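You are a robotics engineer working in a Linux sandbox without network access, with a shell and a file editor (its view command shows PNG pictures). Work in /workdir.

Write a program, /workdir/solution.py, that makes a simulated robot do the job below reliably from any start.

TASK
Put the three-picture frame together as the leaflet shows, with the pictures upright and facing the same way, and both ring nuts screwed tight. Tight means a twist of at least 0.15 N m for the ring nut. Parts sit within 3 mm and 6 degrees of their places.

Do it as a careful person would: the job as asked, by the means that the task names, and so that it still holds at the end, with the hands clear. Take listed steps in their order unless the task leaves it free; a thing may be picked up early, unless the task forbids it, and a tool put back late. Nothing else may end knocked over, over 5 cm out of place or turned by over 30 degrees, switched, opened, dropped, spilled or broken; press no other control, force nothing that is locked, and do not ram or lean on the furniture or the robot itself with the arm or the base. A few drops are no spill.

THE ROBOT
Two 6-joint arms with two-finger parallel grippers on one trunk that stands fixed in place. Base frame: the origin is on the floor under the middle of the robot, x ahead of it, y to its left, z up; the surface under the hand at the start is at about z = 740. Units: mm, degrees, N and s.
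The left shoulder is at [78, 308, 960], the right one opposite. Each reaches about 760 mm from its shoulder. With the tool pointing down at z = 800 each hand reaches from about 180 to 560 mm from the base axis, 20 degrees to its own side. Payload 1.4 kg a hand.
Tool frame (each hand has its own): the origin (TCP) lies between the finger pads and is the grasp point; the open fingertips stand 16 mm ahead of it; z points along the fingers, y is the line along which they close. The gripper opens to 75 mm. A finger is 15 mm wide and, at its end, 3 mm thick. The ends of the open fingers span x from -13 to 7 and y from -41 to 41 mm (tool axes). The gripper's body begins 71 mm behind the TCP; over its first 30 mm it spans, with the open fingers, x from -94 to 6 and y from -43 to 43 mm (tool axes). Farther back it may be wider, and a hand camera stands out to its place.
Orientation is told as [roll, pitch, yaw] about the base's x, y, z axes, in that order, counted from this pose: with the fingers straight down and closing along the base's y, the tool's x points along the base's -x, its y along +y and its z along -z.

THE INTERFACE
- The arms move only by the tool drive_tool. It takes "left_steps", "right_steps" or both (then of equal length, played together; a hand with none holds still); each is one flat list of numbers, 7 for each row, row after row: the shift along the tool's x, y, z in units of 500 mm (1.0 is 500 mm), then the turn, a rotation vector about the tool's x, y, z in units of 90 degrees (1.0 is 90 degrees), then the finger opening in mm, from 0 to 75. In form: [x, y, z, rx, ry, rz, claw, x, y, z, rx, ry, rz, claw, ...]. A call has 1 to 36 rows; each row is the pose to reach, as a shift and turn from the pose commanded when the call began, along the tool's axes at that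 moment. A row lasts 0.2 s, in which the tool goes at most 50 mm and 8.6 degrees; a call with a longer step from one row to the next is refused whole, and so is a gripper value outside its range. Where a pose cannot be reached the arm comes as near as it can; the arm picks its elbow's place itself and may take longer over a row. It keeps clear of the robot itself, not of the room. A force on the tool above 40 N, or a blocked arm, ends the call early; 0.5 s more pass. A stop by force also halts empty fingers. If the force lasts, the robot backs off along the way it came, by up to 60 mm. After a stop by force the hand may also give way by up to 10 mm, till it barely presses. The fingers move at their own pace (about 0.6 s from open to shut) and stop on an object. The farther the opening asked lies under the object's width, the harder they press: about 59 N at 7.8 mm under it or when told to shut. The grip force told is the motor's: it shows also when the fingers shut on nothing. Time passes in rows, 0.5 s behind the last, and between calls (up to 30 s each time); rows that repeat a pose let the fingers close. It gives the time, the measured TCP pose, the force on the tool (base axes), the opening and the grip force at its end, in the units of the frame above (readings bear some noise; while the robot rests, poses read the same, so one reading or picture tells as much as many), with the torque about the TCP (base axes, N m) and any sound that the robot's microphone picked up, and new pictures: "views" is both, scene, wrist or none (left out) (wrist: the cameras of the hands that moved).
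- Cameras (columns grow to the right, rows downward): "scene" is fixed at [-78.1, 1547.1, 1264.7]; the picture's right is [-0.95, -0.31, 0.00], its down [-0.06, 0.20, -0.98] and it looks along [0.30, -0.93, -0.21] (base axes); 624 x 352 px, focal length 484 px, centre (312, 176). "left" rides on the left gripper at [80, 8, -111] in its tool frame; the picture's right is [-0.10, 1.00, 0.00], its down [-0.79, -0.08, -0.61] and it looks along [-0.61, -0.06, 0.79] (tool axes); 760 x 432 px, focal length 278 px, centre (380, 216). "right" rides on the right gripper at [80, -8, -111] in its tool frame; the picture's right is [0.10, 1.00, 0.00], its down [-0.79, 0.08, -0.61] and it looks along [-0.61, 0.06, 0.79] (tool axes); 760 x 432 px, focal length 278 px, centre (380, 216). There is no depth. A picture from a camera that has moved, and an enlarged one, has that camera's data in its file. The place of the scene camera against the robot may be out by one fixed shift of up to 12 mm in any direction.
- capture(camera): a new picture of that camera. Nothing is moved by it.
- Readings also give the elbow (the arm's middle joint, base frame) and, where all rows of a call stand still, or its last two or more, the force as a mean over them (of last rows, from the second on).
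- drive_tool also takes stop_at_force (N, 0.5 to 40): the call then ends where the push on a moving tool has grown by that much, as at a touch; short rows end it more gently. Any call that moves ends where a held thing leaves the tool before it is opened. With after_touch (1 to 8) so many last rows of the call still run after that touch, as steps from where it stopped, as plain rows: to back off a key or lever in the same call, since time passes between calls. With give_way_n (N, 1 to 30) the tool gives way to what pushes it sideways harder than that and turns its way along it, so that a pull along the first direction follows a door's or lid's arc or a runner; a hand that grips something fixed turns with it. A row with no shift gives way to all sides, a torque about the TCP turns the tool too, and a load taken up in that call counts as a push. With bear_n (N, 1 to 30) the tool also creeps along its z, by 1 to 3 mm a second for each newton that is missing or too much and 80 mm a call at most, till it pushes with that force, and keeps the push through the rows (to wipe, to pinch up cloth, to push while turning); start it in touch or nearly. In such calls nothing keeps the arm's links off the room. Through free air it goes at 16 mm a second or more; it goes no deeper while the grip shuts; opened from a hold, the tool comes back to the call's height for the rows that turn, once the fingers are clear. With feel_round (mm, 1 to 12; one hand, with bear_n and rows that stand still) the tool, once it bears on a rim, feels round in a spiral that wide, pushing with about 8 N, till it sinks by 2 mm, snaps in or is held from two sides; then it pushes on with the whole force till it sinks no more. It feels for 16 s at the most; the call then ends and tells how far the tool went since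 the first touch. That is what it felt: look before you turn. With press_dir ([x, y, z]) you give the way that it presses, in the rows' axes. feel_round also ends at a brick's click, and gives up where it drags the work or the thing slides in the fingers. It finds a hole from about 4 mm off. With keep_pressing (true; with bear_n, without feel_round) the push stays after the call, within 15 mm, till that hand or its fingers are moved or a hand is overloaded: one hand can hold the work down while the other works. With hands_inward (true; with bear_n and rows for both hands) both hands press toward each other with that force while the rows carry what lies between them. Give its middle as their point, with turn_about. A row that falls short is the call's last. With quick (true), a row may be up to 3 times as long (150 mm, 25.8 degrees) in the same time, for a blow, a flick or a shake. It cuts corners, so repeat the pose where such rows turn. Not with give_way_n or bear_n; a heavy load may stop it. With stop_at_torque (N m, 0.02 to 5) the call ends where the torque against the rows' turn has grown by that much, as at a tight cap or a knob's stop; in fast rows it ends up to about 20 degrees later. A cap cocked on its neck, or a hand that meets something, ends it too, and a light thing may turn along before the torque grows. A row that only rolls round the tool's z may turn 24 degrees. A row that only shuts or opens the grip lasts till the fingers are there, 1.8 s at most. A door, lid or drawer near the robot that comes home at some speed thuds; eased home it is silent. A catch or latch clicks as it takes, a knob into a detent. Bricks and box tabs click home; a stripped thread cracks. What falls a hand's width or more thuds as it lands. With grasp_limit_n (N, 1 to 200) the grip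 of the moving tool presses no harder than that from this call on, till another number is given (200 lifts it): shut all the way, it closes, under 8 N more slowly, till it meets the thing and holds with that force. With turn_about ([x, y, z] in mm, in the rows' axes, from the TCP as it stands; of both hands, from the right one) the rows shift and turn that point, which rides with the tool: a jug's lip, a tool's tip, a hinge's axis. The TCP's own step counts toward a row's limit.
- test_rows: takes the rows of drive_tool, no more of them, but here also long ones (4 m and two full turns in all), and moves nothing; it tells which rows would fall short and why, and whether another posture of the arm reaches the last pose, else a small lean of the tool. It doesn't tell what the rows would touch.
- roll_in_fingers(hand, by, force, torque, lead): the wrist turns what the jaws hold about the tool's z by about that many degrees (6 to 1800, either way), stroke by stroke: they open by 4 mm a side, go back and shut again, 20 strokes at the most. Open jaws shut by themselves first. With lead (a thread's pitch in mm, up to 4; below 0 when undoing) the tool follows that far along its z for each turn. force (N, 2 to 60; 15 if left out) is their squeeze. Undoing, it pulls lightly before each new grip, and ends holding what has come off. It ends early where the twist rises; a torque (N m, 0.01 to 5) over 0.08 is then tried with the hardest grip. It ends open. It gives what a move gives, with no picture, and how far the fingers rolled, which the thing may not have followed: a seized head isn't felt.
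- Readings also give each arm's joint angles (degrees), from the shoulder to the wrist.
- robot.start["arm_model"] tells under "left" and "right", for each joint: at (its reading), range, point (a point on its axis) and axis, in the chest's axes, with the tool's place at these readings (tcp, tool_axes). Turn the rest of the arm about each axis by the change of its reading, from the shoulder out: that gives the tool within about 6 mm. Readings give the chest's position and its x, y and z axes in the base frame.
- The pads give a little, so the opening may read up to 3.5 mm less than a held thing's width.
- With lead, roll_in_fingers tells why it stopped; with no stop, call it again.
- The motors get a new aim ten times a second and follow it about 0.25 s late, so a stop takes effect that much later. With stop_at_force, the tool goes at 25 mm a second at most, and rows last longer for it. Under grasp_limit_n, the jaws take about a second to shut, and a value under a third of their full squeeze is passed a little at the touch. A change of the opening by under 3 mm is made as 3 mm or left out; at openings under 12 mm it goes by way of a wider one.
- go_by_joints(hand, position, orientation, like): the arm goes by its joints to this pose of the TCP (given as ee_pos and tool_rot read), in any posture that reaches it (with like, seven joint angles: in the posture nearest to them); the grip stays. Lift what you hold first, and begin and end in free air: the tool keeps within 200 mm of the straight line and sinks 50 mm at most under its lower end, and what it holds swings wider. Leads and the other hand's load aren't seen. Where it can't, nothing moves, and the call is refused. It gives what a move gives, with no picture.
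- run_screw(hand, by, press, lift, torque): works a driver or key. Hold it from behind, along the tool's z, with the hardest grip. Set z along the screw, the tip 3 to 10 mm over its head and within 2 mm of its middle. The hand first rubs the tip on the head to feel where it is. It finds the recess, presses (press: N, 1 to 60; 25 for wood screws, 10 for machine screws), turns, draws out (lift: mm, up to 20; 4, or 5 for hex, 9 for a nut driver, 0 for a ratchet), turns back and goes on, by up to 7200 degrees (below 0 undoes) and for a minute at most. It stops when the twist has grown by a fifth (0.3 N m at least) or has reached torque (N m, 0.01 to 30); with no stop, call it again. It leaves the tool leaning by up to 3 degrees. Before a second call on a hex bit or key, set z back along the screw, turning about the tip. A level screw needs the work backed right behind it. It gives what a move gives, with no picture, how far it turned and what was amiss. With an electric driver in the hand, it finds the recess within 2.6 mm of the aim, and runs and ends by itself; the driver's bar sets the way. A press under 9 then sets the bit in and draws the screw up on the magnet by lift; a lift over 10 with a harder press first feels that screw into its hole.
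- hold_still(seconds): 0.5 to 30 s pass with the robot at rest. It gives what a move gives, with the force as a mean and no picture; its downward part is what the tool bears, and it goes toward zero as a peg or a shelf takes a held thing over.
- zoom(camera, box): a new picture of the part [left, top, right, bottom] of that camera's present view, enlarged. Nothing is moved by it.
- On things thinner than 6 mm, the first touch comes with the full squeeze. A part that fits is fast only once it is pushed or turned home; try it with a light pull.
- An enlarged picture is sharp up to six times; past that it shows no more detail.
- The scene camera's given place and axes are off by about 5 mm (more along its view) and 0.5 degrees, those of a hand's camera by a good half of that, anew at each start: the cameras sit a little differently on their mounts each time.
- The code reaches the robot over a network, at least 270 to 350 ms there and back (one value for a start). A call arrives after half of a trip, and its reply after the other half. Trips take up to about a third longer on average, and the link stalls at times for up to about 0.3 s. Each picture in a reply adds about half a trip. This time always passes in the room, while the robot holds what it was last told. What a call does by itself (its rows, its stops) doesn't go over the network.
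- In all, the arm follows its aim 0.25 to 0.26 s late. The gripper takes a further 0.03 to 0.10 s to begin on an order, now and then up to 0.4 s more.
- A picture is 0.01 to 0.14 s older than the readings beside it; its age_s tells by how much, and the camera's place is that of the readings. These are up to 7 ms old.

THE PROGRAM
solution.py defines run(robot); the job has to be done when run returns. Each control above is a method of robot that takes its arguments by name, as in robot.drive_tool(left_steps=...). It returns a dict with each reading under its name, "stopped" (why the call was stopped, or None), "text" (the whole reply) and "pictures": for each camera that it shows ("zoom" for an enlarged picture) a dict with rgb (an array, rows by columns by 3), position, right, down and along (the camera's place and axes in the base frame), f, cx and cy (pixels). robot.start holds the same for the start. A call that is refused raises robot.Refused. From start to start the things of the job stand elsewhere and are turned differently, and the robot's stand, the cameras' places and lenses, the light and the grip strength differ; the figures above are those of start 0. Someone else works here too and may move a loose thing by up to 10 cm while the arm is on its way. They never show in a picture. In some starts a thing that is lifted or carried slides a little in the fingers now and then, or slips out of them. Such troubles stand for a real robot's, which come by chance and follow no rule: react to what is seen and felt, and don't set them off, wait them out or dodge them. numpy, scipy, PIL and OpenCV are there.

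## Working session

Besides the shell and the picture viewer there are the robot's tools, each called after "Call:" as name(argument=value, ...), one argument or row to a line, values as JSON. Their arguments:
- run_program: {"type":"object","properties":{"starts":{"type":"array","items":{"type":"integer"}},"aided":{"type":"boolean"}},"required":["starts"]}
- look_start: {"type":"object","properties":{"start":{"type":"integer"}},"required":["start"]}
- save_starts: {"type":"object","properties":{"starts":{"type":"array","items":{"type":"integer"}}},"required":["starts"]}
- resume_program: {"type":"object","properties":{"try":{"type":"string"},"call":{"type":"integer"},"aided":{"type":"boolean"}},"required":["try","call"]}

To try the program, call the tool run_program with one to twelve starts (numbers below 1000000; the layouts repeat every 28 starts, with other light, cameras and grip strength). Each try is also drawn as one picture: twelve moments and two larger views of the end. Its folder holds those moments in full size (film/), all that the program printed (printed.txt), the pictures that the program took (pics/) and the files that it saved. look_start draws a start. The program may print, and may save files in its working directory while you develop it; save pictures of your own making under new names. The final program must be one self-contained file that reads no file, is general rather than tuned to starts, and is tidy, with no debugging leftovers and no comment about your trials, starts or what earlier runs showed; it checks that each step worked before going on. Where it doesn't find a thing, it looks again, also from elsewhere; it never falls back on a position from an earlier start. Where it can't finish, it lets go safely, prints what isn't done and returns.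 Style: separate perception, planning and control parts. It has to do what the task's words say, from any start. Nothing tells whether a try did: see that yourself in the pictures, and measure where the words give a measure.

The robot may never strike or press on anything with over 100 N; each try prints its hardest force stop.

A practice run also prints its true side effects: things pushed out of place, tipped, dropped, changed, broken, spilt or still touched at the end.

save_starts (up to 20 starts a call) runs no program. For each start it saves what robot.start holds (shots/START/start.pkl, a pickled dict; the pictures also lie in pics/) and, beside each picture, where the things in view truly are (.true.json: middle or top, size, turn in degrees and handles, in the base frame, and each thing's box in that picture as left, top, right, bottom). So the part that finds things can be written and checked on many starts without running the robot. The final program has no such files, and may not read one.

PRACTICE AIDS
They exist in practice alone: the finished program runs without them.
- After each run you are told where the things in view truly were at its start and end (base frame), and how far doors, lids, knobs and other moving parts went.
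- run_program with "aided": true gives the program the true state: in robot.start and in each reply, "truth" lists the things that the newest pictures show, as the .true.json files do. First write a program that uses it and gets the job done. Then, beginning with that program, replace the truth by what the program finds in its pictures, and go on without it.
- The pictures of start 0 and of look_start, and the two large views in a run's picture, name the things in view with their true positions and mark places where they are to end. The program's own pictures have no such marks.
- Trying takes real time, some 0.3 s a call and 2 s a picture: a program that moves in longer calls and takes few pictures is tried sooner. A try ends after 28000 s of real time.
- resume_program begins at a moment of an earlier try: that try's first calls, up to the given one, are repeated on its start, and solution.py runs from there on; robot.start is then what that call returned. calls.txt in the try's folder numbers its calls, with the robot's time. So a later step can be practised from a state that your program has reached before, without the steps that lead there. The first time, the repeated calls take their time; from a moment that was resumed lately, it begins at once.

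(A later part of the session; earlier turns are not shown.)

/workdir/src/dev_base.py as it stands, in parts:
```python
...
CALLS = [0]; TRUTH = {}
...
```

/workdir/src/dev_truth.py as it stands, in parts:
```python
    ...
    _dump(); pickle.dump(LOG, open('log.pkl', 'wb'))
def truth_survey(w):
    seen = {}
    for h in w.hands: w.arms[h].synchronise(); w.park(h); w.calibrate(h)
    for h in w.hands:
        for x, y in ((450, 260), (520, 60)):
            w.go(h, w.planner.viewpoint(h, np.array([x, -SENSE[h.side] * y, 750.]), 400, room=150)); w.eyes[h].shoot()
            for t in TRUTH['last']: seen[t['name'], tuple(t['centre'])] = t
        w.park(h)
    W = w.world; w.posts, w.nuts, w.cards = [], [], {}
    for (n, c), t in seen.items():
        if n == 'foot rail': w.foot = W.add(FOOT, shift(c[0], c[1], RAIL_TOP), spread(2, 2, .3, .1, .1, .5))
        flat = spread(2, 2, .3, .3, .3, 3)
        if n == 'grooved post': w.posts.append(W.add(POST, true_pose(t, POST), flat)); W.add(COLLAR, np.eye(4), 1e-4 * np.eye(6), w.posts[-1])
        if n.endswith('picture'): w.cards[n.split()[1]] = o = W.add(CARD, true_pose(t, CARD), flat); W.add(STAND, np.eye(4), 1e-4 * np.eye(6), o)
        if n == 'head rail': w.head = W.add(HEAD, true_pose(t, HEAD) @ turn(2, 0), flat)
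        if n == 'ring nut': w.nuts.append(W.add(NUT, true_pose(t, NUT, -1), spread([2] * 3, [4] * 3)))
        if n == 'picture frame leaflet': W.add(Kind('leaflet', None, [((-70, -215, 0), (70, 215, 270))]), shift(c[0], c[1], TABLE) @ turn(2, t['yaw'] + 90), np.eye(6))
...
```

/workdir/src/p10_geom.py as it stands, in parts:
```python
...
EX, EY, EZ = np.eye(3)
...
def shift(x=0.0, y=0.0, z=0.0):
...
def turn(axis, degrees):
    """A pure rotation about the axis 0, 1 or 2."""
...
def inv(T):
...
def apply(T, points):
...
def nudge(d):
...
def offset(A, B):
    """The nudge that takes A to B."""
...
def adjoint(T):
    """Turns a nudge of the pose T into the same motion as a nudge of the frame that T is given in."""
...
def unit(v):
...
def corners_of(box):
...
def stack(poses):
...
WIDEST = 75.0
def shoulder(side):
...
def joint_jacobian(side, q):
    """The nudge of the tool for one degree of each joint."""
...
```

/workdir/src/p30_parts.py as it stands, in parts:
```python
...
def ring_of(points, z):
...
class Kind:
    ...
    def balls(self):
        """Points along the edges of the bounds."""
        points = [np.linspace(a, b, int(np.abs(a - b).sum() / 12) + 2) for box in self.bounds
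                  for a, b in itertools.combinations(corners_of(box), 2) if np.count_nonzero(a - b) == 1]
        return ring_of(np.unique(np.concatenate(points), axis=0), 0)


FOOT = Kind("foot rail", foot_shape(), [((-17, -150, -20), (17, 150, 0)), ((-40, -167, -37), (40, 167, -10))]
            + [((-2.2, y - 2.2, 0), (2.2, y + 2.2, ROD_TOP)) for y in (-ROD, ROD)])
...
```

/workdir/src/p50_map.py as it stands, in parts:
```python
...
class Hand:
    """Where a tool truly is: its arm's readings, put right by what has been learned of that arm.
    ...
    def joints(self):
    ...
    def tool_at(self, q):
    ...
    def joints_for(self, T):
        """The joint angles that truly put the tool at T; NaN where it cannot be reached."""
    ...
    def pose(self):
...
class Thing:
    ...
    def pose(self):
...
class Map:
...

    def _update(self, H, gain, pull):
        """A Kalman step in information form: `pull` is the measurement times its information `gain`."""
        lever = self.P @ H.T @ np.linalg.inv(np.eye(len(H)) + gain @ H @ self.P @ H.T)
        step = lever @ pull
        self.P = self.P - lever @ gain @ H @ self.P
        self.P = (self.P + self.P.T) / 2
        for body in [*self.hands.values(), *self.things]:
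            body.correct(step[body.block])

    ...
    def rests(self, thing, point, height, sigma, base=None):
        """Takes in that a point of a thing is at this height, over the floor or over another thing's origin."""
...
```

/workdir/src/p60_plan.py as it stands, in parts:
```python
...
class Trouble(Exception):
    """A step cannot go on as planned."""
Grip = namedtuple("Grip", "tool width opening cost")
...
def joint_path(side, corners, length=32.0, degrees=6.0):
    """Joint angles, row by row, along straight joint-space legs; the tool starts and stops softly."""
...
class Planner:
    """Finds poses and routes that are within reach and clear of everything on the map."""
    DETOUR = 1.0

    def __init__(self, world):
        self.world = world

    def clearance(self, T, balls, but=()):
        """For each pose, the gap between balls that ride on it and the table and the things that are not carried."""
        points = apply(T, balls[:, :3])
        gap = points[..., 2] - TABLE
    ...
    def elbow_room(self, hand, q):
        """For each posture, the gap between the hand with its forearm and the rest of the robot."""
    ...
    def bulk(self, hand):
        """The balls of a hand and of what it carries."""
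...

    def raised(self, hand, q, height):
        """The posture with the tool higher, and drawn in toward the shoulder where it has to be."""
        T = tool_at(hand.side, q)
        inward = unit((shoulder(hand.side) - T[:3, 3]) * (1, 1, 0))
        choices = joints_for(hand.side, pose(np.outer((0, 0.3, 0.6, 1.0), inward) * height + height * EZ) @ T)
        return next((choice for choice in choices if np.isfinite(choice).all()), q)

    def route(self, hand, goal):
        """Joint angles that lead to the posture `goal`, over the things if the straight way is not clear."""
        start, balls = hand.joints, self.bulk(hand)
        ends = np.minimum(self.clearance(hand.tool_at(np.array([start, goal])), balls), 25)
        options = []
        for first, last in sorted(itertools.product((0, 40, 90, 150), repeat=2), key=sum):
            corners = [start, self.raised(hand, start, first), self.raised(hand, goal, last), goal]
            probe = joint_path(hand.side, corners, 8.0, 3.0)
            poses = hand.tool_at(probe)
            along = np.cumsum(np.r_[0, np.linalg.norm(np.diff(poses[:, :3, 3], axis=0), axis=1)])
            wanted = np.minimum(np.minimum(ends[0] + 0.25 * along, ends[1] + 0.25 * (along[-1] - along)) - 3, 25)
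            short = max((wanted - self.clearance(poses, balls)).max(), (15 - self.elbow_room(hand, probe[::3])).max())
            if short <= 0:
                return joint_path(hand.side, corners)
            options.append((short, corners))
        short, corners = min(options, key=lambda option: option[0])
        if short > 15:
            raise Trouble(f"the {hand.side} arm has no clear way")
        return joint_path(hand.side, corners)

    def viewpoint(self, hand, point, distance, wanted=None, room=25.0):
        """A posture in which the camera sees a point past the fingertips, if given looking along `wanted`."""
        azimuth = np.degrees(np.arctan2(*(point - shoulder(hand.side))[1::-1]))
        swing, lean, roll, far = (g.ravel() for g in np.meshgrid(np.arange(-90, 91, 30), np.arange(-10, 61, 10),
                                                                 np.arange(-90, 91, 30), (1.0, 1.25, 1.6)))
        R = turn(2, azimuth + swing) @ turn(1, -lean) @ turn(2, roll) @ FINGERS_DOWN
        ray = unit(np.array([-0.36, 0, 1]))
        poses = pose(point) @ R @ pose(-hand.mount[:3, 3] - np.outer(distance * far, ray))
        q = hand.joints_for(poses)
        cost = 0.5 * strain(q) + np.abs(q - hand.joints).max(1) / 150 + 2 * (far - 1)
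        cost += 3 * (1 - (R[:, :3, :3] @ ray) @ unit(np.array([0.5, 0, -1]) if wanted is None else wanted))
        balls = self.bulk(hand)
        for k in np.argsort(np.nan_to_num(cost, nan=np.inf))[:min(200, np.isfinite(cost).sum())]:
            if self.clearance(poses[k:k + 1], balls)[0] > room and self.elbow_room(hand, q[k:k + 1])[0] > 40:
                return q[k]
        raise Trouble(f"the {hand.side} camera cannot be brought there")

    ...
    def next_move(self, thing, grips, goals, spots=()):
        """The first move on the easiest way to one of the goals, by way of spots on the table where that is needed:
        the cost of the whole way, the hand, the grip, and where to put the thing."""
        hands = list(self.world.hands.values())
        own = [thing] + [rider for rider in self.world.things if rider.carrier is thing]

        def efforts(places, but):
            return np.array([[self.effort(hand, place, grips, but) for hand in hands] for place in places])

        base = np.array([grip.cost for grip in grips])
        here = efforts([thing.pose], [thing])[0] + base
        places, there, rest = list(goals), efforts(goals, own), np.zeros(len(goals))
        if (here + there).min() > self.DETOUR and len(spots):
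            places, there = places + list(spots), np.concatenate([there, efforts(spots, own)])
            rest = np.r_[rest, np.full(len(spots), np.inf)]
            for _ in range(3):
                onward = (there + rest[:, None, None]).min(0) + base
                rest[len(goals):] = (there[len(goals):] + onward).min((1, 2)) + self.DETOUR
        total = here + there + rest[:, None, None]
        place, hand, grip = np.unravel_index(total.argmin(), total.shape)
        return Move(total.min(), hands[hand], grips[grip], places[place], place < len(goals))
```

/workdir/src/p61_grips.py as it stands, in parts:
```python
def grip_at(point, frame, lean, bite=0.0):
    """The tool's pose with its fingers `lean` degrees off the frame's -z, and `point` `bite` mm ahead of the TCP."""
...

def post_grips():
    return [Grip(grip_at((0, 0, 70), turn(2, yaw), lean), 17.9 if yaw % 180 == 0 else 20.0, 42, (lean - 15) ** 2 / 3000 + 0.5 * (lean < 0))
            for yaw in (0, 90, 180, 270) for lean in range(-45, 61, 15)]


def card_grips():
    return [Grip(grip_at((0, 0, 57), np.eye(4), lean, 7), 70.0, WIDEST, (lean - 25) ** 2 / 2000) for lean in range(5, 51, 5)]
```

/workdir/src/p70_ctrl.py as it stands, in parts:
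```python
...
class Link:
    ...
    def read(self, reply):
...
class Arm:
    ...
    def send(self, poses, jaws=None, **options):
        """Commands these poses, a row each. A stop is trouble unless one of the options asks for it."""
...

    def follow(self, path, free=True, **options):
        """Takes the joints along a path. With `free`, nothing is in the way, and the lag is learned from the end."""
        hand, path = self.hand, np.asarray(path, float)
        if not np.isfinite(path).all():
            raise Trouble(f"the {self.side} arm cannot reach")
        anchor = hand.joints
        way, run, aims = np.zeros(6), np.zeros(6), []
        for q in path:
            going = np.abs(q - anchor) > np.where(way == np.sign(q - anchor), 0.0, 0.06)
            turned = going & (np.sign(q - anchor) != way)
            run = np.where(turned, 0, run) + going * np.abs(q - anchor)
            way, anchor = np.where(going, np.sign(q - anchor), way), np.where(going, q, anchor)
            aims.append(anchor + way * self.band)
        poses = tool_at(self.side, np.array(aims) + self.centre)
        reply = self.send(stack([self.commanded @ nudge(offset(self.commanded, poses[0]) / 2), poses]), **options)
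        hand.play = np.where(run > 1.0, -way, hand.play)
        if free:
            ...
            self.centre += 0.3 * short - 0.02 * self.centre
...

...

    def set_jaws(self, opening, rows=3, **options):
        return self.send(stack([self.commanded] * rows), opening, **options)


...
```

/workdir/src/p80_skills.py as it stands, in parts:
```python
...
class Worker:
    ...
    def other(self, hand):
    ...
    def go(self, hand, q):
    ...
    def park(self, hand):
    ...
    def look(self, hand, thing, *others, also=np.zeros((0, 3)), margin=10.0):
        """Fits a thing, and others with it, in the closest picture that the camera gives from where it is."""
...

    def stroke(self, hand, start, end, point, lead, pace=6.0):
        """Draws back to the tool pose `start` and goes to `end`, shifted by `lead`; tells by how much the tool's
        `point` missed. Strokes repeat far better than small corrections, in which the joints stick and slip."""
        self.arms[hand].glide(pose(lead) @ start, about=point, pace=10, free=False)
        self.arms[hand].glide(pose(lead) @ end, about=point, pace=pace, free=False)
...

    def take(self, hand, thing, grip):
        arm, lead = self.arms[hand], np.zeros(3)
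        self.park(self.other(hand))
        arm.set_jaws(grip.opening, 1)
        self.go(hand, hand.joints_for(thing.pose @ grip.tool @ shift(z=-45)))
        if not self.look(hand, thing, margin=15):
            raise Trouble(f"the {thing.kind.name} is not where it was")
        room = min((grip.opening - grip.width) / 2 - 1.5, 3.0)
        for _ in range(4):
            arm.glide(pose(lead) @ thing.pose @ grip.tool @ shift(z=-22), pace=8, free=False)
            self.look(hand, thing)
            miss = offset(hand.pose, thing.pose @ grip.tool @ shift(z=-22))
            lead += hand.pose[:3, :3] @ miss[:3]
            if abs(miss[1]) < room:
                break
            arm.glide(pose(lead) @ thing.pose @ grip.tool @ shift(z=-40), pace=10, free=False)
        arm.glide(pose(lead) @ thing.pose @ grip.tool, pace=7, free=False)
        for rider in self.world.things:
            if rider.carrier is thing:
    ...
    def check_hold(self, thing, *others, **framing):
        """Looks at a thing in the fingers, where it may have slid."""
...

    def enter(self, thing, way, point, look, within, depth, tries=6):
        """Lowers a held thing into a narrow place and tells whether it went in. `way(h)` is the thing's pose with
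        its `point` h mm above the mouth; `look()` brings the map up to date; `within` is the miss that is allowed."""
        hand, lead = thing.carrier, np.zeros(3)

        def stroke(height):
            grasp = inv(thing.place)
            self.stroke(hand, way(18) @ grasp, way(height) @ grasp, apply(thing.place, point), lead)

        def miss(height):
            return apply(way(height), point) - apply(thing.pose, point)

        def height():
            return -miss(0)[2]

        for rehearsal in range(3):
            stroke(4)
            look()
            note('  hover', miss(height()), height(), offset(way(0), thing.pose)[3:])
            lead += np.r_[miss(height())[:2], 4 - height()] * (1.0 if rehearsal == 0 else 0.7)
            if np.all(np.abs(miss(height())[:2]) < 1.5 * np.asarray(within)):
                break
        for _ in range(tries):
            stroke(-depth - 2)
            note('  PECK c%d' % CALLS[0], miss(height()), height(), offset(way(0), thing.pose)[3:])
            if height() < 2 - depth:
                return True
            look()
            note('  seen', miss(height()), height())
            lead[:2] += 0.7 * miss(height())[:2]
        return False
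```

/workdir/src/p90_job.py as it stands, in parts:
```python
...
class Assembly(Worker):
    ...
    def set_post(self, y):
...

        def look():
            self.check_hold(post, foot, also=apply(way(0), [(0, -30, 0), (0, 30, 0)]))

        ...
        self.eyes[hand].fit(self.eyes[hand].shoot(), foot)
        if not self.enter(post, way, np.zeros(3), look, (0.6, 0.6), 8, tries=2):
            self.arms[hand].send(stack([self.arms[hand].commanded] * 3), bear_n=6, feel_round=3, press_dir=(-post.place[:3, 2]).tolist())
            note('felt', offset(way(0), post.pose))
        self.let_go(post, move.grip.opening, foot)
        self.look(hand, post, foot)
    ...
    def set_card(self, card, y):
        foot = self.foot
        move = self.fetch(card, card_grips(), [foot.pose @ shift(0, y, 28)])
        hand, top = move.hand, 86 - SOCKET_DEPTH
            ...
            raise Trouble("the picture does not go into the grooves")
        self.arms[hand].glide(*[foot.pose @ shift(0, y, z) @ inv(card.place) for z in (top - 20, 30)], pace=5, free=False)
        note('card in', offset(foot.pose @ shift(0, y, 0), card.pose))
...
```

```bash
cd /workdir; python3 - <<'E'
p='src/p70_ctrl.py'; s=open(p).read()
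a=s.index('    def follow('); b=s.index('    def set_jaws')
s=s[:a]+'''    def follow(self, path, learn=0.4, **options):
        """Takes the joints along a path. Where nothing is in the way, the share `learn` of the miss corrects the lag."""
        hand, path = self.hand, np.asarray(path, float)
        if not np.isfinite(path).all():
            raise Trouble(f"the {self.side} arm cannot reach")
        anchor = hand.joints
        way, run, aims = np.zeros(6), np.zeros(6), []
        for q in path:
            going = np.abs(q - anchor) > np.where(way == np.sign(q - anchor), 0.0, 0.03)
            turned = going & (np.sign(q - anchor) != way)
            run = np.where(turned, 0, run) + going * np.abs(q - anchor)
            way, anchor = np.where(going, np.sign(q - anchor), way), np.where(going, q, anchor)
            aims.append(anchor + way * self.band * np.interp(run, (0, 0.1, 0.8, 2), (0.2, 0.62, 0.8, 1)))
        poses = tool_at(self.side, np.array(aims) + self.centre)
        reply = self.send(stack([self.commanded @ nudge(offset(self.commanded, poses[0]) / 2), poses]), **options)
        hand.play = np.where(run > 1.0, -way, hand.play)
        short = learn * np.clip(anchor - hand.joints, -1, 1) * (run > 0.5)
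        self.centre += 0.8 * short
        self.band = np.clip(self.band + 0.2 * short * way, 0.6 * self.FRICTION, 1.5 * self.FRICTION)
        return reply

    def glide(self, *goals, pace=6.0, about=(0, 0, 0), **options):
        """Goes through the tool poses on straight lines for the tool's point `about`, by `pace` mm a row.
        A wrist joint that would only stick and slip is held still, and the big joints make up for it."""
        hand, point = self.hand, pose(about)
        corners = [T @ point for T in (hand.pose, *goals)]
        poses = []
        for a, b in zip(corners, corners[1:]):
            d = offset(a, b)
            count = int(max(np.linalg.norm(d[:3]) / pace, np.linalg.norm(d[3:]) / min(0.6 * pace, 5.0))) + 1
            poses.append(a @ nudge(np.outer(np.arange(1, count + 1) / count, d)) @ inv(point))
        path = hand.joints_for(stack(poses))
        still = (np.abs(path - hand.joints).max(0) < 0.55) & (np.arange(6) > 2)
        J = (adjoint(inv(point)) @ joint_jacobian(self.side, hand.joints))[:3]
        withheld = (path - hand.joints) * still
        path = path - withheld + np.pad(withheld @ np.linalg.solve(J[:, :3], J).T, ((0, 0), (0, 3)))
        return self.follow(path, **options)

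'''+s[b:]
open(p,'w').write(s)

p='src/p30_parts.py'; s=open(p).read()
a=s.index('        """Points along the edges of the bounds."""'); b=s.index('FOOT = Kind')
s=s[:a]+'''        """Points along the edges of the bounds, and balls (x, y, z, radius) that fill them."""
        balls = []
        for low, high in self.bounds:
            radius = (high - low).min() / 2
            steps = [np.linspace(a + radius, b - radius, int(np.ceil((b - a - 2 * radius) / 9)) + 1) for a, b in zip(low, high)]
            balls.append(ring_of(list(itertools.product(*steps)), radius))
            balls += [ring_of(np.linspace(a, b, int(np.abs(a - b).sum() / 14) + 2), 0)
                      for a, b in itertools.combinations(corners_of((low, high)), 2) if np.count_nonzero(a - b) == 1]
        return np.unique(np.concatenate(balls), axis=0)


'''+s[b:]
open(p,'w').write(s)

p='src/p60_plan.py'; s=open(p).read()
s=s.replace('DETOUR = 1.0','DETOUR = 0.45')
a=s.index('    def raised('); b=s.index('    def viewpoint')
s=s[:a]+'''    def raised(self, hand, q, height):
        """Postures that take the tool straight up, and draw it in toward the shoulder where it has to be."""
        T = tool_at(hand.side, q)
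        inward = unit((shoulder(hand.side) - T[:3, 3]) * (1, 1, 0))
        for drawn in (0, 0.3, 0.6, 1.0):
            way = joints_for(hand.side, pose(np.outer(np.linspace(0, height, 1 + height // 25), drawn * inward + EZ)) @ T)
            if np.isfinite(way).all():
                return [q, *way[1:]]
        return [q]

    def route(self, hand, goal):
        """Joint angles that lead to the posture `goal`, over the things if the straight way is not clear."""
        if not np.isfinite(goal).all():
            raise Trouble(f"the {hand.side} arm cannot reach")
        start, balls = hand.joints, self.bulk(hand)
        ends = np.minimum(self.clearance(hand.tool_at(np.array([start, goal])), balls), 20)
        options = []
        for first, last in sorted(itertools.product((0, 50, 100, 150), repeat=2), key=sum):
            corners = self.raised(hand, start, first) + self.raised(hand, goal, last)[::-1]
            probe = joint_path(hand.side, corners, 8.0, 3.0)
            poses = hand.tool_at(probe)
            aside = [np.linalg.norm(poses[:, :2, 3] - poses[k, :2, 3], axis=1) + np.abs(probe - probe[k])[:, 4:].max(1) for k in (0, -1)]
            wanted = np.minimum(np.minimum(ends[0] + 0.3 * aside[0], ends[1] + 0.3 * aside[1]) - 2, 20)
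            short = max((wanted - self.clearance(poses, balls)).max(), (15 - self.elbow_room(hand, probe[::3])).max())
            if short <= 0:
                return joint_path(hand.side, corners)
            options.append((short, corners))
        short, corners = min(options, key=lambda option: option[0])
        note('ROUTE short', short)
        if short > 10:
            raise Trouble(f"the {hand.side} arm has no clear way")
        return joint_path(hand.side, corners)

'''+s[b:]
open(p,'w').write(s)

p='src/p61_grips.py'; s=open(p).read()
a=s.index('def post_grips')
s=s[:a]+'''def post_grips():
    by_grooves = [Grip(grip_at((0, 0, 70), turn(2, yaw), lean), 17.9, 42, (lean - 15) ** 2 / 4000 + 0.4 * (lean < 0))
                  for yaw in (0, 180) for lean in range(-30, 51, 10)]
    by_faces = [Grip(grip_at((0, 0, 70), turn(2, yaw), lean), 20.0, 42, 0.1 + (lean - 5) ** 2 / 2500 + 0.4 * (lean < 0))
                for yaw in (90, 270) for lean in range(-30, 31, 10)]
    return by_grooves + by_faces


def card_grips():
    return [Grip(grip_at((0, 0, 60), np.eye(4), lean, 8), 70.0, WIDEST, (lean - 25) ** 2 / 2000) for lean in range(5, 51, 5)]


'''
open(p,'w').write(s)

p='src/p80_skills.py'; s=open(p).read()
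a=s.index('    def stroke('); b=s.index('        for rider in self.world.things:')
s=s[:a]+'''    def take(self, hand, thing, grip):
        arm = self.arms[hand]
        self.park(self.other(hand))
        arm.set_jaws(grip.opening, 1)
        self.go(hand, hand.joints_for(thing.pose @ grip.tool @ shift(z=-45)))
        if not self.look(hand, thing, margin=15):
            raise Trouble(f"the {thing.kind.name} is not where it was")
        room = min((grip.opening - grip.width) / 2 - 1.5, 3.0)
        for _ in range(4):
            arm.glide(thing.pose @ grip.tool @ shift(z=-22), pace=8, learn=0.7)
            self.look(hand, thing)
            note('  near', offset(thing.pose @ grip.tool @ shift(z=-22), hand.pose))
            if abs(offset(hand.pose, thing.pose @ grip.tool @ shift(z=-22))[1]) < room:
                break
            arm.glide(thing.pose @ grip.tool @ shift(z=-40), pace=10, learn=0)
        arm.glide(thing.pose @ grip.tool, pace=7, learn=0)
'''+s[b:]
s=s.replace('free=False','learn=0')
a=s.index('    def enter(')
s=s[:a]+'''    def enter(self, thing, way, point, look, within, depth, tries=6):
        """Lowers a held thing into a narrow place and tells whether it went in. `way(h)` is the thing's pose with
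        its `point` h mm above the mouth; `look(blocked)` brings the map up to date; `within` is the miss that is allowed.
        Whole strokes repeat far better than small corrections, in which the joints stick and slip."""
        hand, lead = thing.carrier, np.zeros(3)

        def stroke(height, learn):
            for end, pace, share in ((18, 10, 0), (height, 5, learn)):
                self.arms[hand].glide(pose(lead) @ way(end) @ inv(thing.place), about=apply(thing.place, point), pace=pace, learn=share)

        def miss():
            here = apply(thing.pose, point)
            height = here[2] - apply(way(0), point)[2]
            return (apply(way(height), point) - here)[:2], height

        for _ in range(3):
            stroke(5, 0.7)
            m0 = miss()
            look(False)
            note('  hover', *m0, '->', *miss(), offset(way(0), thing.pose)[3:], 'q4 %.0f' % hand.joints[2])
            if np.all(np.abs(miss()[0]) < 1.5 * np.asarray(within)) and abs(miss()[1] - 5) < 2:
                break
        for _ in range(tries):
            stroke(-depth - 1, 0)
            aside, height = miss()
            note('  PECK c%d' % CALLS[0], aside, height, offset(way(0), thing.pose)[3:])
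            if height < 3 - depth:
                return True
            lead[:2] += 0.5 * aside
            look(True)
            note('  seen', *miss())
        return False


'''
open(p,'w').write(s)

p='src/p90_job.py'; s=open(p).read()
s=s.replace('''        def look():
            self.check_hold(post, foot, also''','''        def look(blocked):
            if blocked:
                self.world.jolted(hand)
                self.world.rests(post, np.zeros(3), 0, 0.3, foot)
            self.check_hold(post, foot, also''').replace('def look():','def look(blocked):')
s=s.replace('''        if not self.enter(post, way, np.zeros(3), look, (0.6, 0.6), 8, tries=2):
            self.arms[hand].send(stack([self.arms[hand].commanded] * 3), bear_n=6, feel_round=3, press_dir=(-post.place[:3, 2]).tolist())
            note('felt', offset(way(0), post.pose))
''','''        for _ in range(3):
            if self.enter(post, way, np.zeros(3), look, (0.6, 0.6), 10, tries=2):
                break
            self.arms[hand].send(stack([self.arms[hand].commanded] * 3), bear_n=6, feel_round=3, press_dir=(-post.place[:3, 2]).tolist())
            note('felt', offset(way(0), post.pose))
            if offset(way(0), post.pose)[2] < -7:
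                break
        else:
            raise Trouble("the post does not go into its socket")
''')
s=s.replace('shift(0, y, 28)','shift(0, y, 32)').replace('(top - 20, 30)','(top - 20, 33)').replace('free=False','learn=0')
open(p,'w').write(s)
p='src/p50_map.py'; s=open(p).read()
s=s.replace('''    def _update(''','''    def jolted(self, hand):
        """A hand that bears on something lies a little elsewhere than its joints tell."""
        self.P[hand.block, hand.block][Hand.DRIFT, Hand.DRIFT] += Hand.DRIFT_DOUBT

    def _update(''')
open(p,'w').write(s)
p='src/dev_truth.py'; s=open(p).read()
s=s.replace('''def truth_survey(w):''','''np.set_printoptions(formatter={'float_kind': lambda x: '%.2f' % x})
def note(*a): NOTES.append(' '.join('%.2f' % x if isinstance(x, float) else str(x) for x in a))
def truth_survey(w):''')
open(p,'w').write(s)
E
./mk.sh src/dev_truth.py src/dev_post.py
cat > nt <<'E'
#!/bin/bash
for d in "$@"; do echo "== $d"; grep -v '^  v.*\] sd' runs/$d/notes.txt | cut -c1-${W:-130}; grep LOST runs/$d/notes.txt | cut -c1-46 | paste -sd' '; done
E
chmod +x nt
```

```text
(no output)
```

Call:
run_program(
  starts=[10,4],
  aided=true,
)

```text
start 10: the program ran to its end; ended at 281 s after 154 calls; force stops 0; side effects: tf flower is still touched; picture: runs/016_start10/film.png
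truly, at the start (base frame, mm): grooved post middle [351.0, 401.0, 788.0], turned -89.0 degrees; grooved post middle [352.0, 311.0, 788.0], turned -89.0 degrees; grooved post middle [421.0, 402.0, 788.0], turned -89.0 degrees; grooved post middle [422.0, 312.0, 788.0], turned -89.0 degrees; small flower picture middle [438.0, -348.0, 780.0], turned -87.0 degrees; small elephant picture middle [338.0, -352.0, 780.0], turned -87.0 degrees; small fish picture middle [538.0, -343.0, 780.0], turned -87.0 degrees; head rail middle [434.0, -250.0, 753.0], turned 3.0 degrees; ring nut middle [562.0, 218.0, 746.0], turned -179.0 degrees; ring nut middle [539.0, 367.0, 751.0], turned -123.0 degrees; foot rail middle [465.0, 20.0, 815.0], turned -90.0 degrees; frame holder middle [465.0, 20.0, 753.0], turned -90.0 degrees; frame post tray middle [452.0, 353.0, 748.0], turned -89.0 degrees; small picture tray middle [437.0, -312.0, 749.0], turned -87.0 degrees
truly, at the end (base frame, mm): grooved post middle [465.0, 142.0, 810.0], turned 90.0 degrees; grooved post middle [465.0, -101.0, 810.0], turned 90.0 degrees; grooved post middle [465.0, 61.0, 810.0], turned -91.0 degrees; grooved post middle [464.0, -20.0, 810.0], turned -90.0 degrees; small flower picture middle [439.0, -349.0, 806.0], turned -87.0 degrees; small elephant picture middle [338.0, -352.0, 780.0], turned -87.0 degrees; small fish picture middle [538.0, -343.0, 780.0], turned -87.0 degrees; head rail middle [434.0, -250.0, 753.0], turned 3.0 degrees; ring nut middle [562.0, 218.0, 746.0], turned -179.0 degrees; ring nut middle [539.0, 367.0, 751.0], turned -123.0 degrees; small picture tray middle [437.0, -312.0, 749.0], turned -87.0 degrees; frame post tray middle [452.0, 353.0, 748.0], turned -89.0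 degrees; foot rail middle [465.0, 20.0, 815.0], turned -90.0 degrees; frame holder middle [465.0, 20.0, 753.0], turned -90.0 degrees
Traceback (most recent call last):
  File "solution.py", line 1416, in run
    for n, y in (('flower', 81.1), ('elephant', 0), ('fish', -81.1)): w.set_card(w.cards[n], y)
                                                                      ~~~~~~~~~~^^^^^^^^^^^^^^^
  File "solution.py", line 1309, in set_card
    self.carry(card, way(22))
    ~~~~~~~~~~^^^^^^^^^^^^^^^
  File "solution.py", line 1179, in carry
    self.go(thing.carrier, thing.carrier.joints_for(place @ inv(thing.place)))
    ~~~~~~~^^^^^^^^^^^^^^^^^^^^^^^^^^^^^^^^^^^^^^^^^^^^^^^^^^^^^^^^^^^^^^^^^^^
  File "solution.py", line 1121, in go
    self.arms[hand].follow(self.planner.route(hand, q))
                           ~~~~~~~~~~~~~~~~~~^^^^^^^^^
  File "solution.py", line 874, in route
    raise Trouble(f"the {hand.side} arm cannot reach")
<run_path>.Trouble: the right arm cannot reach

start 4: the program ran to its end; ended at 571 s after 299 calls; force stops 0; side effects: none; picture: runs/016_start4/film.png
truly, at the start (base frame, mm): grooved post middle [377.0, 236.0, 788.0], turned -94.0 degrees; grooved post middle [371.0, 146.0, 788.0], turned -94.0 degrees; grooved post middle [447.0, 231.0, 788.0], turned -94.0 degrees; grooved post middle [441.0, 141.0, 788.0], turned -94.0 degrees; small flower picture middle [471.0, -499.0, 780.0], turned -94.0 degrees; small elephant picture middle [371.0, -492.0, 780.0], turned -94.0 degrees; small fish picture middle [571.0, -505.0, 780.0], turned -94.0 degrees; head rail middle [478.0, -401.0, 753.0], turned -4.0 degrees; ring nut middle [589.0, 131.0, 751.0], turned -65.0 degrees; ring nut middle [572.0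, 195.0, 751.0], turned -30.0 degrees; foot rail middle [515.0, -130.0, 815.0], turned -90.0 degrees; frame holder middle [515.0, -130.0, 753.0], turned -90.0 degrees; small picture tray middle [474.0, -463.0, 749.0], turned -94.0 degrees; frame post tray middle [473.0, 179.0, 748.0], turned -94.0 degrees
truly, at the end (base frame, mm): grooved post middle [516.0, -4.0, 811.0], turned -90.0 degrees; grooved post middle [516.0, -166.0, 811.0], turned -90.0 degrees; grooved post middle [516.0, -93.0, 811.0], turned -90.0 degrees; grooved post middle [516.0, -255.0, 811.0], turned 90.0 degrees; small flower picture middle [515.0, -43.0, 820.0], turned -92.0 degrees; small elephant picture middle [456.0, -128.0, 757.0], turned -90.0 degrees; small fish picture middle [513.0, -211.0, 840.0], turned -90.0 degrees; head rail middle [478.0, -401.0, 753.0], turned -4.0 degrees; ring nut middle [589.0, 131.0, 751.0], turned -65.0 degrees; ring nut middle [572.0, 195.0, 751.0], turned -30.0 degrees; small picture tray middle [474.0, -463.0, 749.0], turned -94.0 degrees; frame post tray middle [473.0, 179.0, 748.0], turned -94.0 degrees
```

```bash
cd /workdir; ./nt 016_start10 016_start4
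```

```text
== 016_start10
move post 0.09 left lean 30 17.90 [465.31 -20.26 767.01] True
  near [-1.65 -0.66 0.51 0.57 -0.22 0.30]
take post left miss [-0.28 2.16 0.80 -0.50 0.07 0.38] width 17.20
  hover [0.37 -0.16] 5.04 -> [-0.20 0.01] 4.91 [0.08 -0.63 0.44] q4 69
  PECK c48 [-1.18 -0.25] -10.56 [-0.01 -0.32 0.50]
POST -40.55 [0.35 0.21 -1.14 0.08 1.31 0.53] ([465.0, -20.0, 810.0], -90.0, 0)
move post 0.60 left lean 10 17.90 [360.03 19.95 740.01] False
  near [0.17 0.75 -0.25 -0.06 0.57 0.40]
take post left miss [0.39 0.87 0.47 -0.07 0.10 0.43] width 17.40
put down 5 [1.17 0.48 -0.98]
move post 0.14 right lean 10 20.00 [464.74 -101.89 767.08] True
  near [-0.36 0.34 -0.16 -0.19 -0.00 -0.45]
take post right miss [-0.28 0.43 1.92 -0.20 0.03 0.43] width 18.90
  hover [1.34 0.12] 3.94 -> [1.52 -0.01] 3.82 [0.09 -0.02 -0.25] q4 70
  hover [0.23 -0.25] 5.52 -> [0.34 -0.78] 5.05 [0.09 -0.14 -0.24] q4 69
  PECK c86 [-0.34 -1.22] -11.07 [0.04 -0.14 -0.40]
POST -121.60 [-0.05 -1.25 -2.36 0.63 0.05 -0.78] ([465.0, -102.0, 810.0], 90.0, 0)
move post 0.01 left lean 20 17.90 [464.83 60.24 767.02] True
  near [0.25 1.04 -0.22 0.18 -0.71 -0.07]
take post left miss [0.11 1.44 -0.69 -0.05 -0.14 0.42] width 17.20
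  hover [0.02 0.32] 6.21 -> [-0.02 -1.56] 6.54 [0.38 0.02 0.19] q4 76
  hover [-0.55 -0.26] 6.81 -> [-2.05 -1.06] 6.11 [0.38 -1.10 0.20] q4 76
  hover [0.72 0.05] 4.74 -> [0.49 0.53] 4.28 [-0.03 0.09 0.08] q4 75
  PECK c112 [-0.14 0.39] -1.16 [0.04 0.10 0.07]
  seen [0.50 0.33] -0.19
  PECK c115 [-0.51 -0.08] -9.98 [-0.01 0.25 0.08]
POST 40.55 [0.90 -0.25 -0.32 -0.08 -0.12 -0.92] ([465.0, 61.0, 810.0], -91.0, 0)
move post 0.14 left lean 10 20.00 [464.80 141.52 766.97] True
  near [1.35 -0.32 0.62 -0.48 -0.07 0.52]
take post left miss [1.48 -0.31 0.67 0.02 -0.34 0.32] width 19.10
ROUTE short 7.05
  hover [-0.84 1.08] 6.28 -> [-0.56 1.51] 5.97 [0.28 0.01 -0.30] q4 75
  hover [-0.15 0.32] 5.67 -> [-0.49 0.49] 5.82 [0.19 -0.01 -0.17] q4 75
  PECK c138 [1.12 -0.29] -1.64 [0.05 -0.32 -0.14]
  seen [1.14 -0.91] -0.38
  PECK c141 [-0.21 0.45] -10.05 [0.27 -0.24 -0.13]
POST 121.60 [0.50 1.02 -2.01 -0.80 -0.07 -0.15] ([465.0, 142.0, 810.0], 90.0, 0)
CHECKPOINT posts call 144
move picture 0.98 right lean 40 70.00 [464.61 101.53 809.00] True
  near [-0.80 -0.79 0.30 0.08 -0.18 -0.02]
take picture right miss [-0.89 -0.88 0.19 -0.19 -0.47 -0.42] width 68.90
  v41 l foot rail z2.2 sup 0.79 59 LOST [1.18 
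== 016_start4
move post 0.26 right lean 40 17.90 [514.60 -170.85 766.99] True
  near [-1.76 0.08 0.96 0.10 -0.33 -0.10]
take post right miss [1.48 -1.16 -0.16 0.51 -0.08 -0.08] width 17.30
  hover [1.04 0.17] 3.70 -> [1.10 -0.09] 3.60 [0.51 0.23 -0.14] q4 111
  hover [0.45 0.06] 4.68 -> [0.59 -0.42] 4.73 [0.62 0.17 -0.22] q4 111
  PECK c51 [-0.81 -0.40] -9.98 [0.70 -0.01 -0.38]
POST -40.55 [0.11 0.34 -0.35 0.00 0.89 0.11] ([515.0, -170.0, 810.0], -90.0, 0)
move post 0.59 left lean 20 17.90 [410.37 -60.59 739.94] False
  near [0.76 0.36 -0.23 0.53 0.07 0.40]
take post left miss [1.61 -0.08 0.71 0.18 0.65 0.15] width 17.30
put down 5 [0.37 0.32 -0.44]
move post 0.13 right lean 10 20.00 [515.07 -252.34 767.06] True
  near [-0.58 -0.89 0.39 0.04 0.18 -0.36]
take post right miss [-0.27 -1.08 0.06 0.04 0.04 -0.43] width 19.00
ROUTE short 3.03
  hover [1.22 -0.00] 5.58 -> [1.89 0.42] 4.54 [0.04 0.06 -0.17] q4 72
  hover [-0.75 0.36] 6.20 -> [-0.62 0.24] 6.10 [-0.12 0.36 -0.21] q4 72
  PECK c90 [0.40 0.40] -3.94 [0.03 -0.20 -0.23]
  seen [0.79 -0.35] -0.55
  PECK c93 [-0.28 -0.21] -1.36 [0.07 0.03 -0.11]
  seen [0.01 -0.32] -0.43
felt [-1.43 -0.67 -1.89 -0.13 0.93 0.07]
  hover [-0.13 1.16] -1.55 -> [0.08 0.65] -3.15 [-0.10 0.27 -0.07] q4 73
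  hover [2.85 1.04] -0.82 -> [2.73 1.55] -2.10 [-0.10 -0.40 -0.12] q4 73
  hover [6.29 1.73] -1.12 -> [6.29 2.28] -2.49 [-0.14 -1.07 -0.14] q4 73
  PECK c106 [5.81 1.90] -5.61 [-0.09 -1.30 0.24]
  seen [6.94 0.07] -0.60
  PECK c109 [1.72 -0.15] -1.61 [-0.07 -0.74 0.33]
  seen [0.93 0.13] -0.09
STOP 111 stopped in row 3 (right hand): it sank and bears again, or is held from two sides; the commanded pose is now t
felt [-0.54 0.53 -8.28 -0.15 -0.08 0.72]
POST -121.60 [-1.15 0.73 0.85 0.40 0.59 0.96] ([516.0, -251.0, 810.0], 91.0, 0)
move post 0.47 left lean 20 17.90 [409.85 -60.66 740.05] False
  near [0.23 2.06 2.27 -0.24 0.04 0.17]
take post left miss [0.48 0.35 0.25 -0.21 0.16 0.29] width 17.00
put down 5 [-1.13 0.75 -1.67]
move post 0.01 right lean 20 17.90 [514.88 -90.07 767.00] True
  near [1.69 -1.23 -0.69 0.52 0.25 -0.18]
take post right miss [0.45 -0.47 -0.65 0.02 0.10 0.13] width 17.30
  hover [-0.44 0.92] 5.72 -> [-0.40 0.90] 5.65 [-0.02 0.07 -0.33] q4 71
  hover [-1.00 -0.07] 6.90 -> [-1.09 0.25] 7.30 [-0.04 -0.01 -0.21] q4 70
  hover [0.74 1.07] 4.07 -> [0.91 1.05] 3.39 [-0.22 0.15 -0.21] q4 71
  PECK c154 [1.20 0.95] -2.88 [-0.20 0.09 -0.19]
  seen [1.78 1.12] -0.60
  PECK c157 [-0.88 -0.40] -10.11 [-0.20 0.02 -0.13]
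POST 40.55 [-0.87 0.14 -0.89 -0.18 1.60 0.09] ([516.0, -89.0, 810.0], -90.0, 0)
move post 1.29 left lean 20 17.90 [409.87 -60.56 740.13] False
  near [-1.59 0.41 1.00 0.30 0.18 0.37]
take post left miss [-0.70 0.54 0.46 0.27 -0.09 0.19] width 17.30
put down 5 [0.77 0.50 -1.37]
move post 0.79 right lean 30 20.00 [514.90 -8.93 767.00] True
  near [0.14 -0.33 1.80 -0.26 -0.33 -0.35]
take post right miss [0.02 -0.60 0.45 -0.39 -0.10 -0.05] width 19.00
  hover [0.87 1.75] 1.36 -> [0.15 2.22] 2.09 [-0.29 -0.11 -0.25] q4 55
  hover [-3.39 -0.58] 12.89 -> [-2.68 -0.45] 12.67 [0.07 -0.65 -0.27] q4 52
  hover [-0.50 0.32] 6.89 -> [-1.24 0.54] 7.33 [-0.10 -0.35 -0.35] q4 53
  PECK c199 [0.03 0.93] -2.83 [-0.19 -0.07 -0.52]
  seen [-0.20 1.16] -0.30
  PECK c202 [1.47 1.45] -0.61 [0.09 0.22 -0.48]
  seen [1.26 1.49] -0.14
STOP 204 stopped in row 3 (right hand): it sank and bears again, or is held from two sides; the commanded pose is now t
felt [-1.37 2.00 -9.91 1.96 -0.70 -0.57]
POST 121.60 [0.00 1.12 -0.23 -0.53 0.06 -0.24] ([515.0, -8.0, 810.0], -90.0, 0)
CHECKPOINT posts call 207
move picture 0.21 right lean 30 70.00 [514.95 -49.03 809.04] True
  near [-0.36 -1.76 0.56 0.30 0.59 -0.28]
  near [1.94 0.88 -0.45 -0.11 0.26 -0.57]
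take picture right miss [0.61 -0.36 -0.71 -0.32 -0.01 -0.11] width 69.00
  hover [-0.16 0.52] 5.83 -> [0.20 0.29] 6.37 [0.19 -0.23 -0.32] q4 59
  PECK c227 [-4.07 -0.15] -16.69 [0.00 -0.83 -0.13]
card in [-1.51 1.92 32.16 0.02 0.03 0.20]
CARD 81.10 [0.72 -0.09 11.39 -0.73 -0.24 1.88]
move picture 0.19 right lean 25 70.00 [514.05 -130.06 809.08] True
  near [2.46 -0.79 2.42 -0.29 0.43 0.15]
take picture right miss [-1.02 0.94 0.10 -0.27 -0.36 -0.01] width 68.70
  hover [-0.26 -2.01] 7.22 -> [-0.22 -0.68] 8.02 [0.51 -0.86 0.26] q4 72
  hover [-0.24 -0.43] 6.26 -> [-0.05 -0.54] 6.61 [0.27 -0.33 0.16] q4 70
  PECK c250 [-13.69 -9.66] -1.86 [1.58 -2.74 -0.41]
  seen [-14.40 -10.03] -0.70
  PECK c253 [-7.85 -2.48] -0.54 [0.97 -3.00 -0.49]
  seen [-7.74 -1.87] 0.38
  PECK c256 [12.20 7.44] -20.06 [0.22 0.55 0.01]
card in [-5.48 2.31 32.24 -0.16 0.81 0.36]
CARD 0 [-0.12 -0.00 -3.98 -0.04 -0.05 0.20]
move picture 0.21 right lean 30 70.00 [513.76 -211.02 809.20] True
  near [1.22 -1.51 -0.23 -0.38 0.62 0.02]
  near [2.42 -0.34 0.10 -0.31 0.38 -0.06]
take picture right miss [-2.01 -0.70 -0.70 -0.27 -0.35 0.06] width 69.00
  hover [-1.49 -1.54] 6.49 -> [-0.71 -1.85] 6.64 [0.47 -0.60 0.56] q4 92
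  hover [-0.46 0.49] 4.61 -> [-0.09 0.29] 4.96 [0.00 -0.12 0.06] q4 91
  PECK c282 [-8.20 -2.23] -9.04 [0.28 -1.57 -0.42]
  seen [-8.18 -2.28] -9.04
  PECK c285 [-6.07 -0.94] -8.87 [0.12 -1.90 -0.41]
  seen [-3.68 0.35] -9.90
  PECK c288 [-1.62 -0.16] -9.33 [-0.09 -1.74 -0.51]
  seen [-2.26 -0.13] -7.84
  PECK c291 [-0.99 -0.65] -8.02 [0.44 -1.73 -0.28]
  seen [-0.98 -0.66] -8.01
  PECK c294 [8.77 2.78] -18.62 [-0.26 0.13 -0.03]
card in [-1.75 2.73 30.62 0.17 0.50 0.06]
CARD -81.10 [0.00 0.00 0.00 0.00 0.00 0.00]
CHECKPOINT cards call 299
  v98 r post z3.5 sup 0.37 46 LOST [-0.82 -0.7   v99 r post z3.5 sup 0.25 43 LOST [-0.21 0.55   v106 r post z1.0 sup 0.31 27 LOST [0.56 -1.2   v108 r post z2.1 sup 0.32 35 LOST [0.78 -0.9   v111 r post z2.1 sup 0.32 34 LOST [1.14 -1.1   v114 r post z2.0 sup 0.48 37 LOST [0.47 0.49   v117 r post z2.1 sup 0.36 35 LOST [0.60 -0.0   v120 r post z3.7 sup 0.30 35 LOST [1.24 0.85   v121 r post z3.7 sup 0.15 35 LOST [-0.69 3.9   v129 r post z1.0 sup 0.41 29 LOST [-0.12 0.1   v131 r post z1.9 sup 0.33 38 LOST [-0.07 -0.   v134 r post z2.0 sup 0.32 36 LOST [-0.70 -0.   v136 r post z2.0 sup 0.26 31 LOST [-0.99 -2.   v137 r post z2.0 sup 0.50 35 LOST [3.09 1.75   v139 r post z2.0 sup 0.33 29 LOST [-3.89 -3.   v142 r post z2.1 sup 0.38 26 LOST [-2.70 -1.   v145 r post z2.1 sup 0.37 25 LOST [-2.36 -3.   v146 r post z2.1 sup 0.45 34 LOST [-0.90 1.6   v149 r post z3.4 sup 0.29 46 LOST [-0.14 0.9   v150 r post z3.4 sup 0.25 41 LOST [-0.73 0.5   v151 r picture z3.4 sup 0.37 23 LOST [-0.04 
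```

```bash
cd /workdir; grep -A14 'take picture' runs/016_start4/notes.txt | head -30 | cut -c1-125; python3 src/off.py runs/016_start4 94 97 99 104 110 113 116 119 144
```

```text
take picture right miss [0.61 -0.36 -0.71 -0.32 -0.01 -0.11] width 69.00
  v90 r picture z2.6 sup 0.83 56  [-1.88 -1.09 0.48 -0.58 0.94 -0.66] sd [2.10 0.60 1.10 0.40 1.60 0.40] 0.2s
  v91 r foot rail z1.0 sup 0.95 18  [0.51 0.74 0.35 0.08 -0.10 -0.08] sd [1.30 1.30 1.00 0.20 0.20 0.20] 0.2s
  v92 r post z1.0 sup 0.80 28  [0.20 -0.04 -0.58 -0.20 0.07 -1.21] sd [0.50 0.40 0.80 0.20 0.20 1.00] 0.0s
  v93 r post z1.0 sup 0.84 33  [0.27 0.05 -0.58 0.14 0.00 0.57] sd [0.50 0.40 0.50 0.20 0.20 1.00] 0.0s
  v94 r post z2.0 sup 0.87 31  [0.46 -0.40 -0.54 -0.06 0.01 -0.46] sd [0.60 0.60 0.60 0.20 0.20 0.70] 0.0s
  v95 r post z2.0 sup 0.78 37  [0.61 0.54 -0.44 -0.01 -0.05 0.22] sd [0.60 0.30 0.50 0.20 0.20 0.70] 0.0s
  v96 r picture z2.0 sup 0.86 50  [-0.63 0.14 0.67 -0.13 -0.94 -0.66] sd [0.70 0.20 0.40 0.20 0.60 0.30] 0.0s
  hover [-0.16 0.52] 5.83 -> [0.20 0.29] 6.37 [0.19 -0.23 -0.32] q4 59
  PECK c227 [-4.07 -0.15] -16.69 [0.00 -0.83 -0.13]
card in [-1.51 1.92 32.16 0.02 0.03 0.20]
  v97 r foot rail z3.5 sup 0.78 41  [-1.32 -0.84 1.37 -0.08 0.08 -0.02] sd [1.00 0.90 0.90 0.20 0.20 0.20] 0.4s
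  v98 r post z3.5 sup 0.37 46 LOST [-0.82 -0.79 0.75 0.46 -0.26 -0.40] sd [0.50 0.30 0.60 0.20 0.20 0.50] 0.3s
  v99 r post z3.5 sup 0.25 43 LOST [-0.21 0.55 0.03 -0.18 0.00 -0.47] sd [0.50 0.30 0.60 0.10 0.20 0.50] 0.1s
  v100 r picture z3.5 sup 0.84 40  [0.70 -0.73 11.47 -1.49 -0.32 1.27] sd [0.80 0.60 3.10 0.30 0.50 0.70] 0.2s
--
take picture right miss [-1.02 0.94 0.10 -0.27 -0.36 -0.01] width 68.70
  v103 r picture z2.7 sup 0.86 57  [0.08 0.31 -0.29 -0.12 1.96 -0.11] sd [2.10 0.60 1.10 0.40 1.60 0.40] 0.4s
  v104 r foot rail z1.0 sup 0.90 23  [1.21 -2.26 -0.11 -0.16 -0.10 -0.28] sd [1.10 1.10 0.90 0.20 0.20 0.20] 0.3s
  v105 r post z1.0 sup 0.77 27  [0.18 0.08 -0.56 -0.08 -0.04 -0.60] sd [0.40 0.40 0.60 0.20 0.20 1.00] 0.0s
  v106 r post z1.0 sup 0.31 27 LOST [0.56 -1.23 -0.67 0.07 -0.12 0.20] sd [0.30 0.30 0.40 0.20 0.20 0.50] 0.2s
  v107 r post z2.1 sup 0.86 32  [0.34 2.17 -1.38 0.02 -0.01 -0.41] sd [0.60 0.50 0.60 0.20 0.20 0.80] 0.0s
  v108 r post z2.1 sup 0.32 35 LOST [0.78 -0.97 -0.98 0.21 -0.26 0.23] sd [0.50 0.40 0.50 0.20 0.20 0.50] 0.3s
  v109 r picture z2.1 sup 0.89 49  [-0.21 0.50 0.13 0.18 -0.88 -0.26] sd [0.70 0.20 0.40 0.20 0.50 0.30] 0.0s
  hover [-0.26 -2.01] 7.22 -> [-0.22 -0.68] 8.02 [0.51 -0.86 0.26] q4 72
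  v110 r post z2.1 sup 0.85 31  [0.64 -0.09 -0.60 -0.09 -0.03 -0.19] sd [0.70 0.60 0.60 0.20 0.20 0.50] 0.0s
  v111 r post z2.1 sup 0.32 34 LOST [1.14 -1.14 -1.21 0.17 -0.27 -0.20] sd [0.60 0.40 0.50 0.20 0.20 0.50] 0.3s
  v112 r picture z2.1 sup 0.87 49  [-0.07 0.17 0.21 0.06 -0.44 -0.04] sd [0.70 0.20 0.40 0.20 0.50 0.30] 0.0s
  hover [-0.24 -0.43] 6.26 -> [-0.05 -0.54] 6.61 [0.27 -0.33 0.16] q4 70
  PECK c250 [-13.69 -9.66] -1.86 [1.58 -2.74 -0.41]
```

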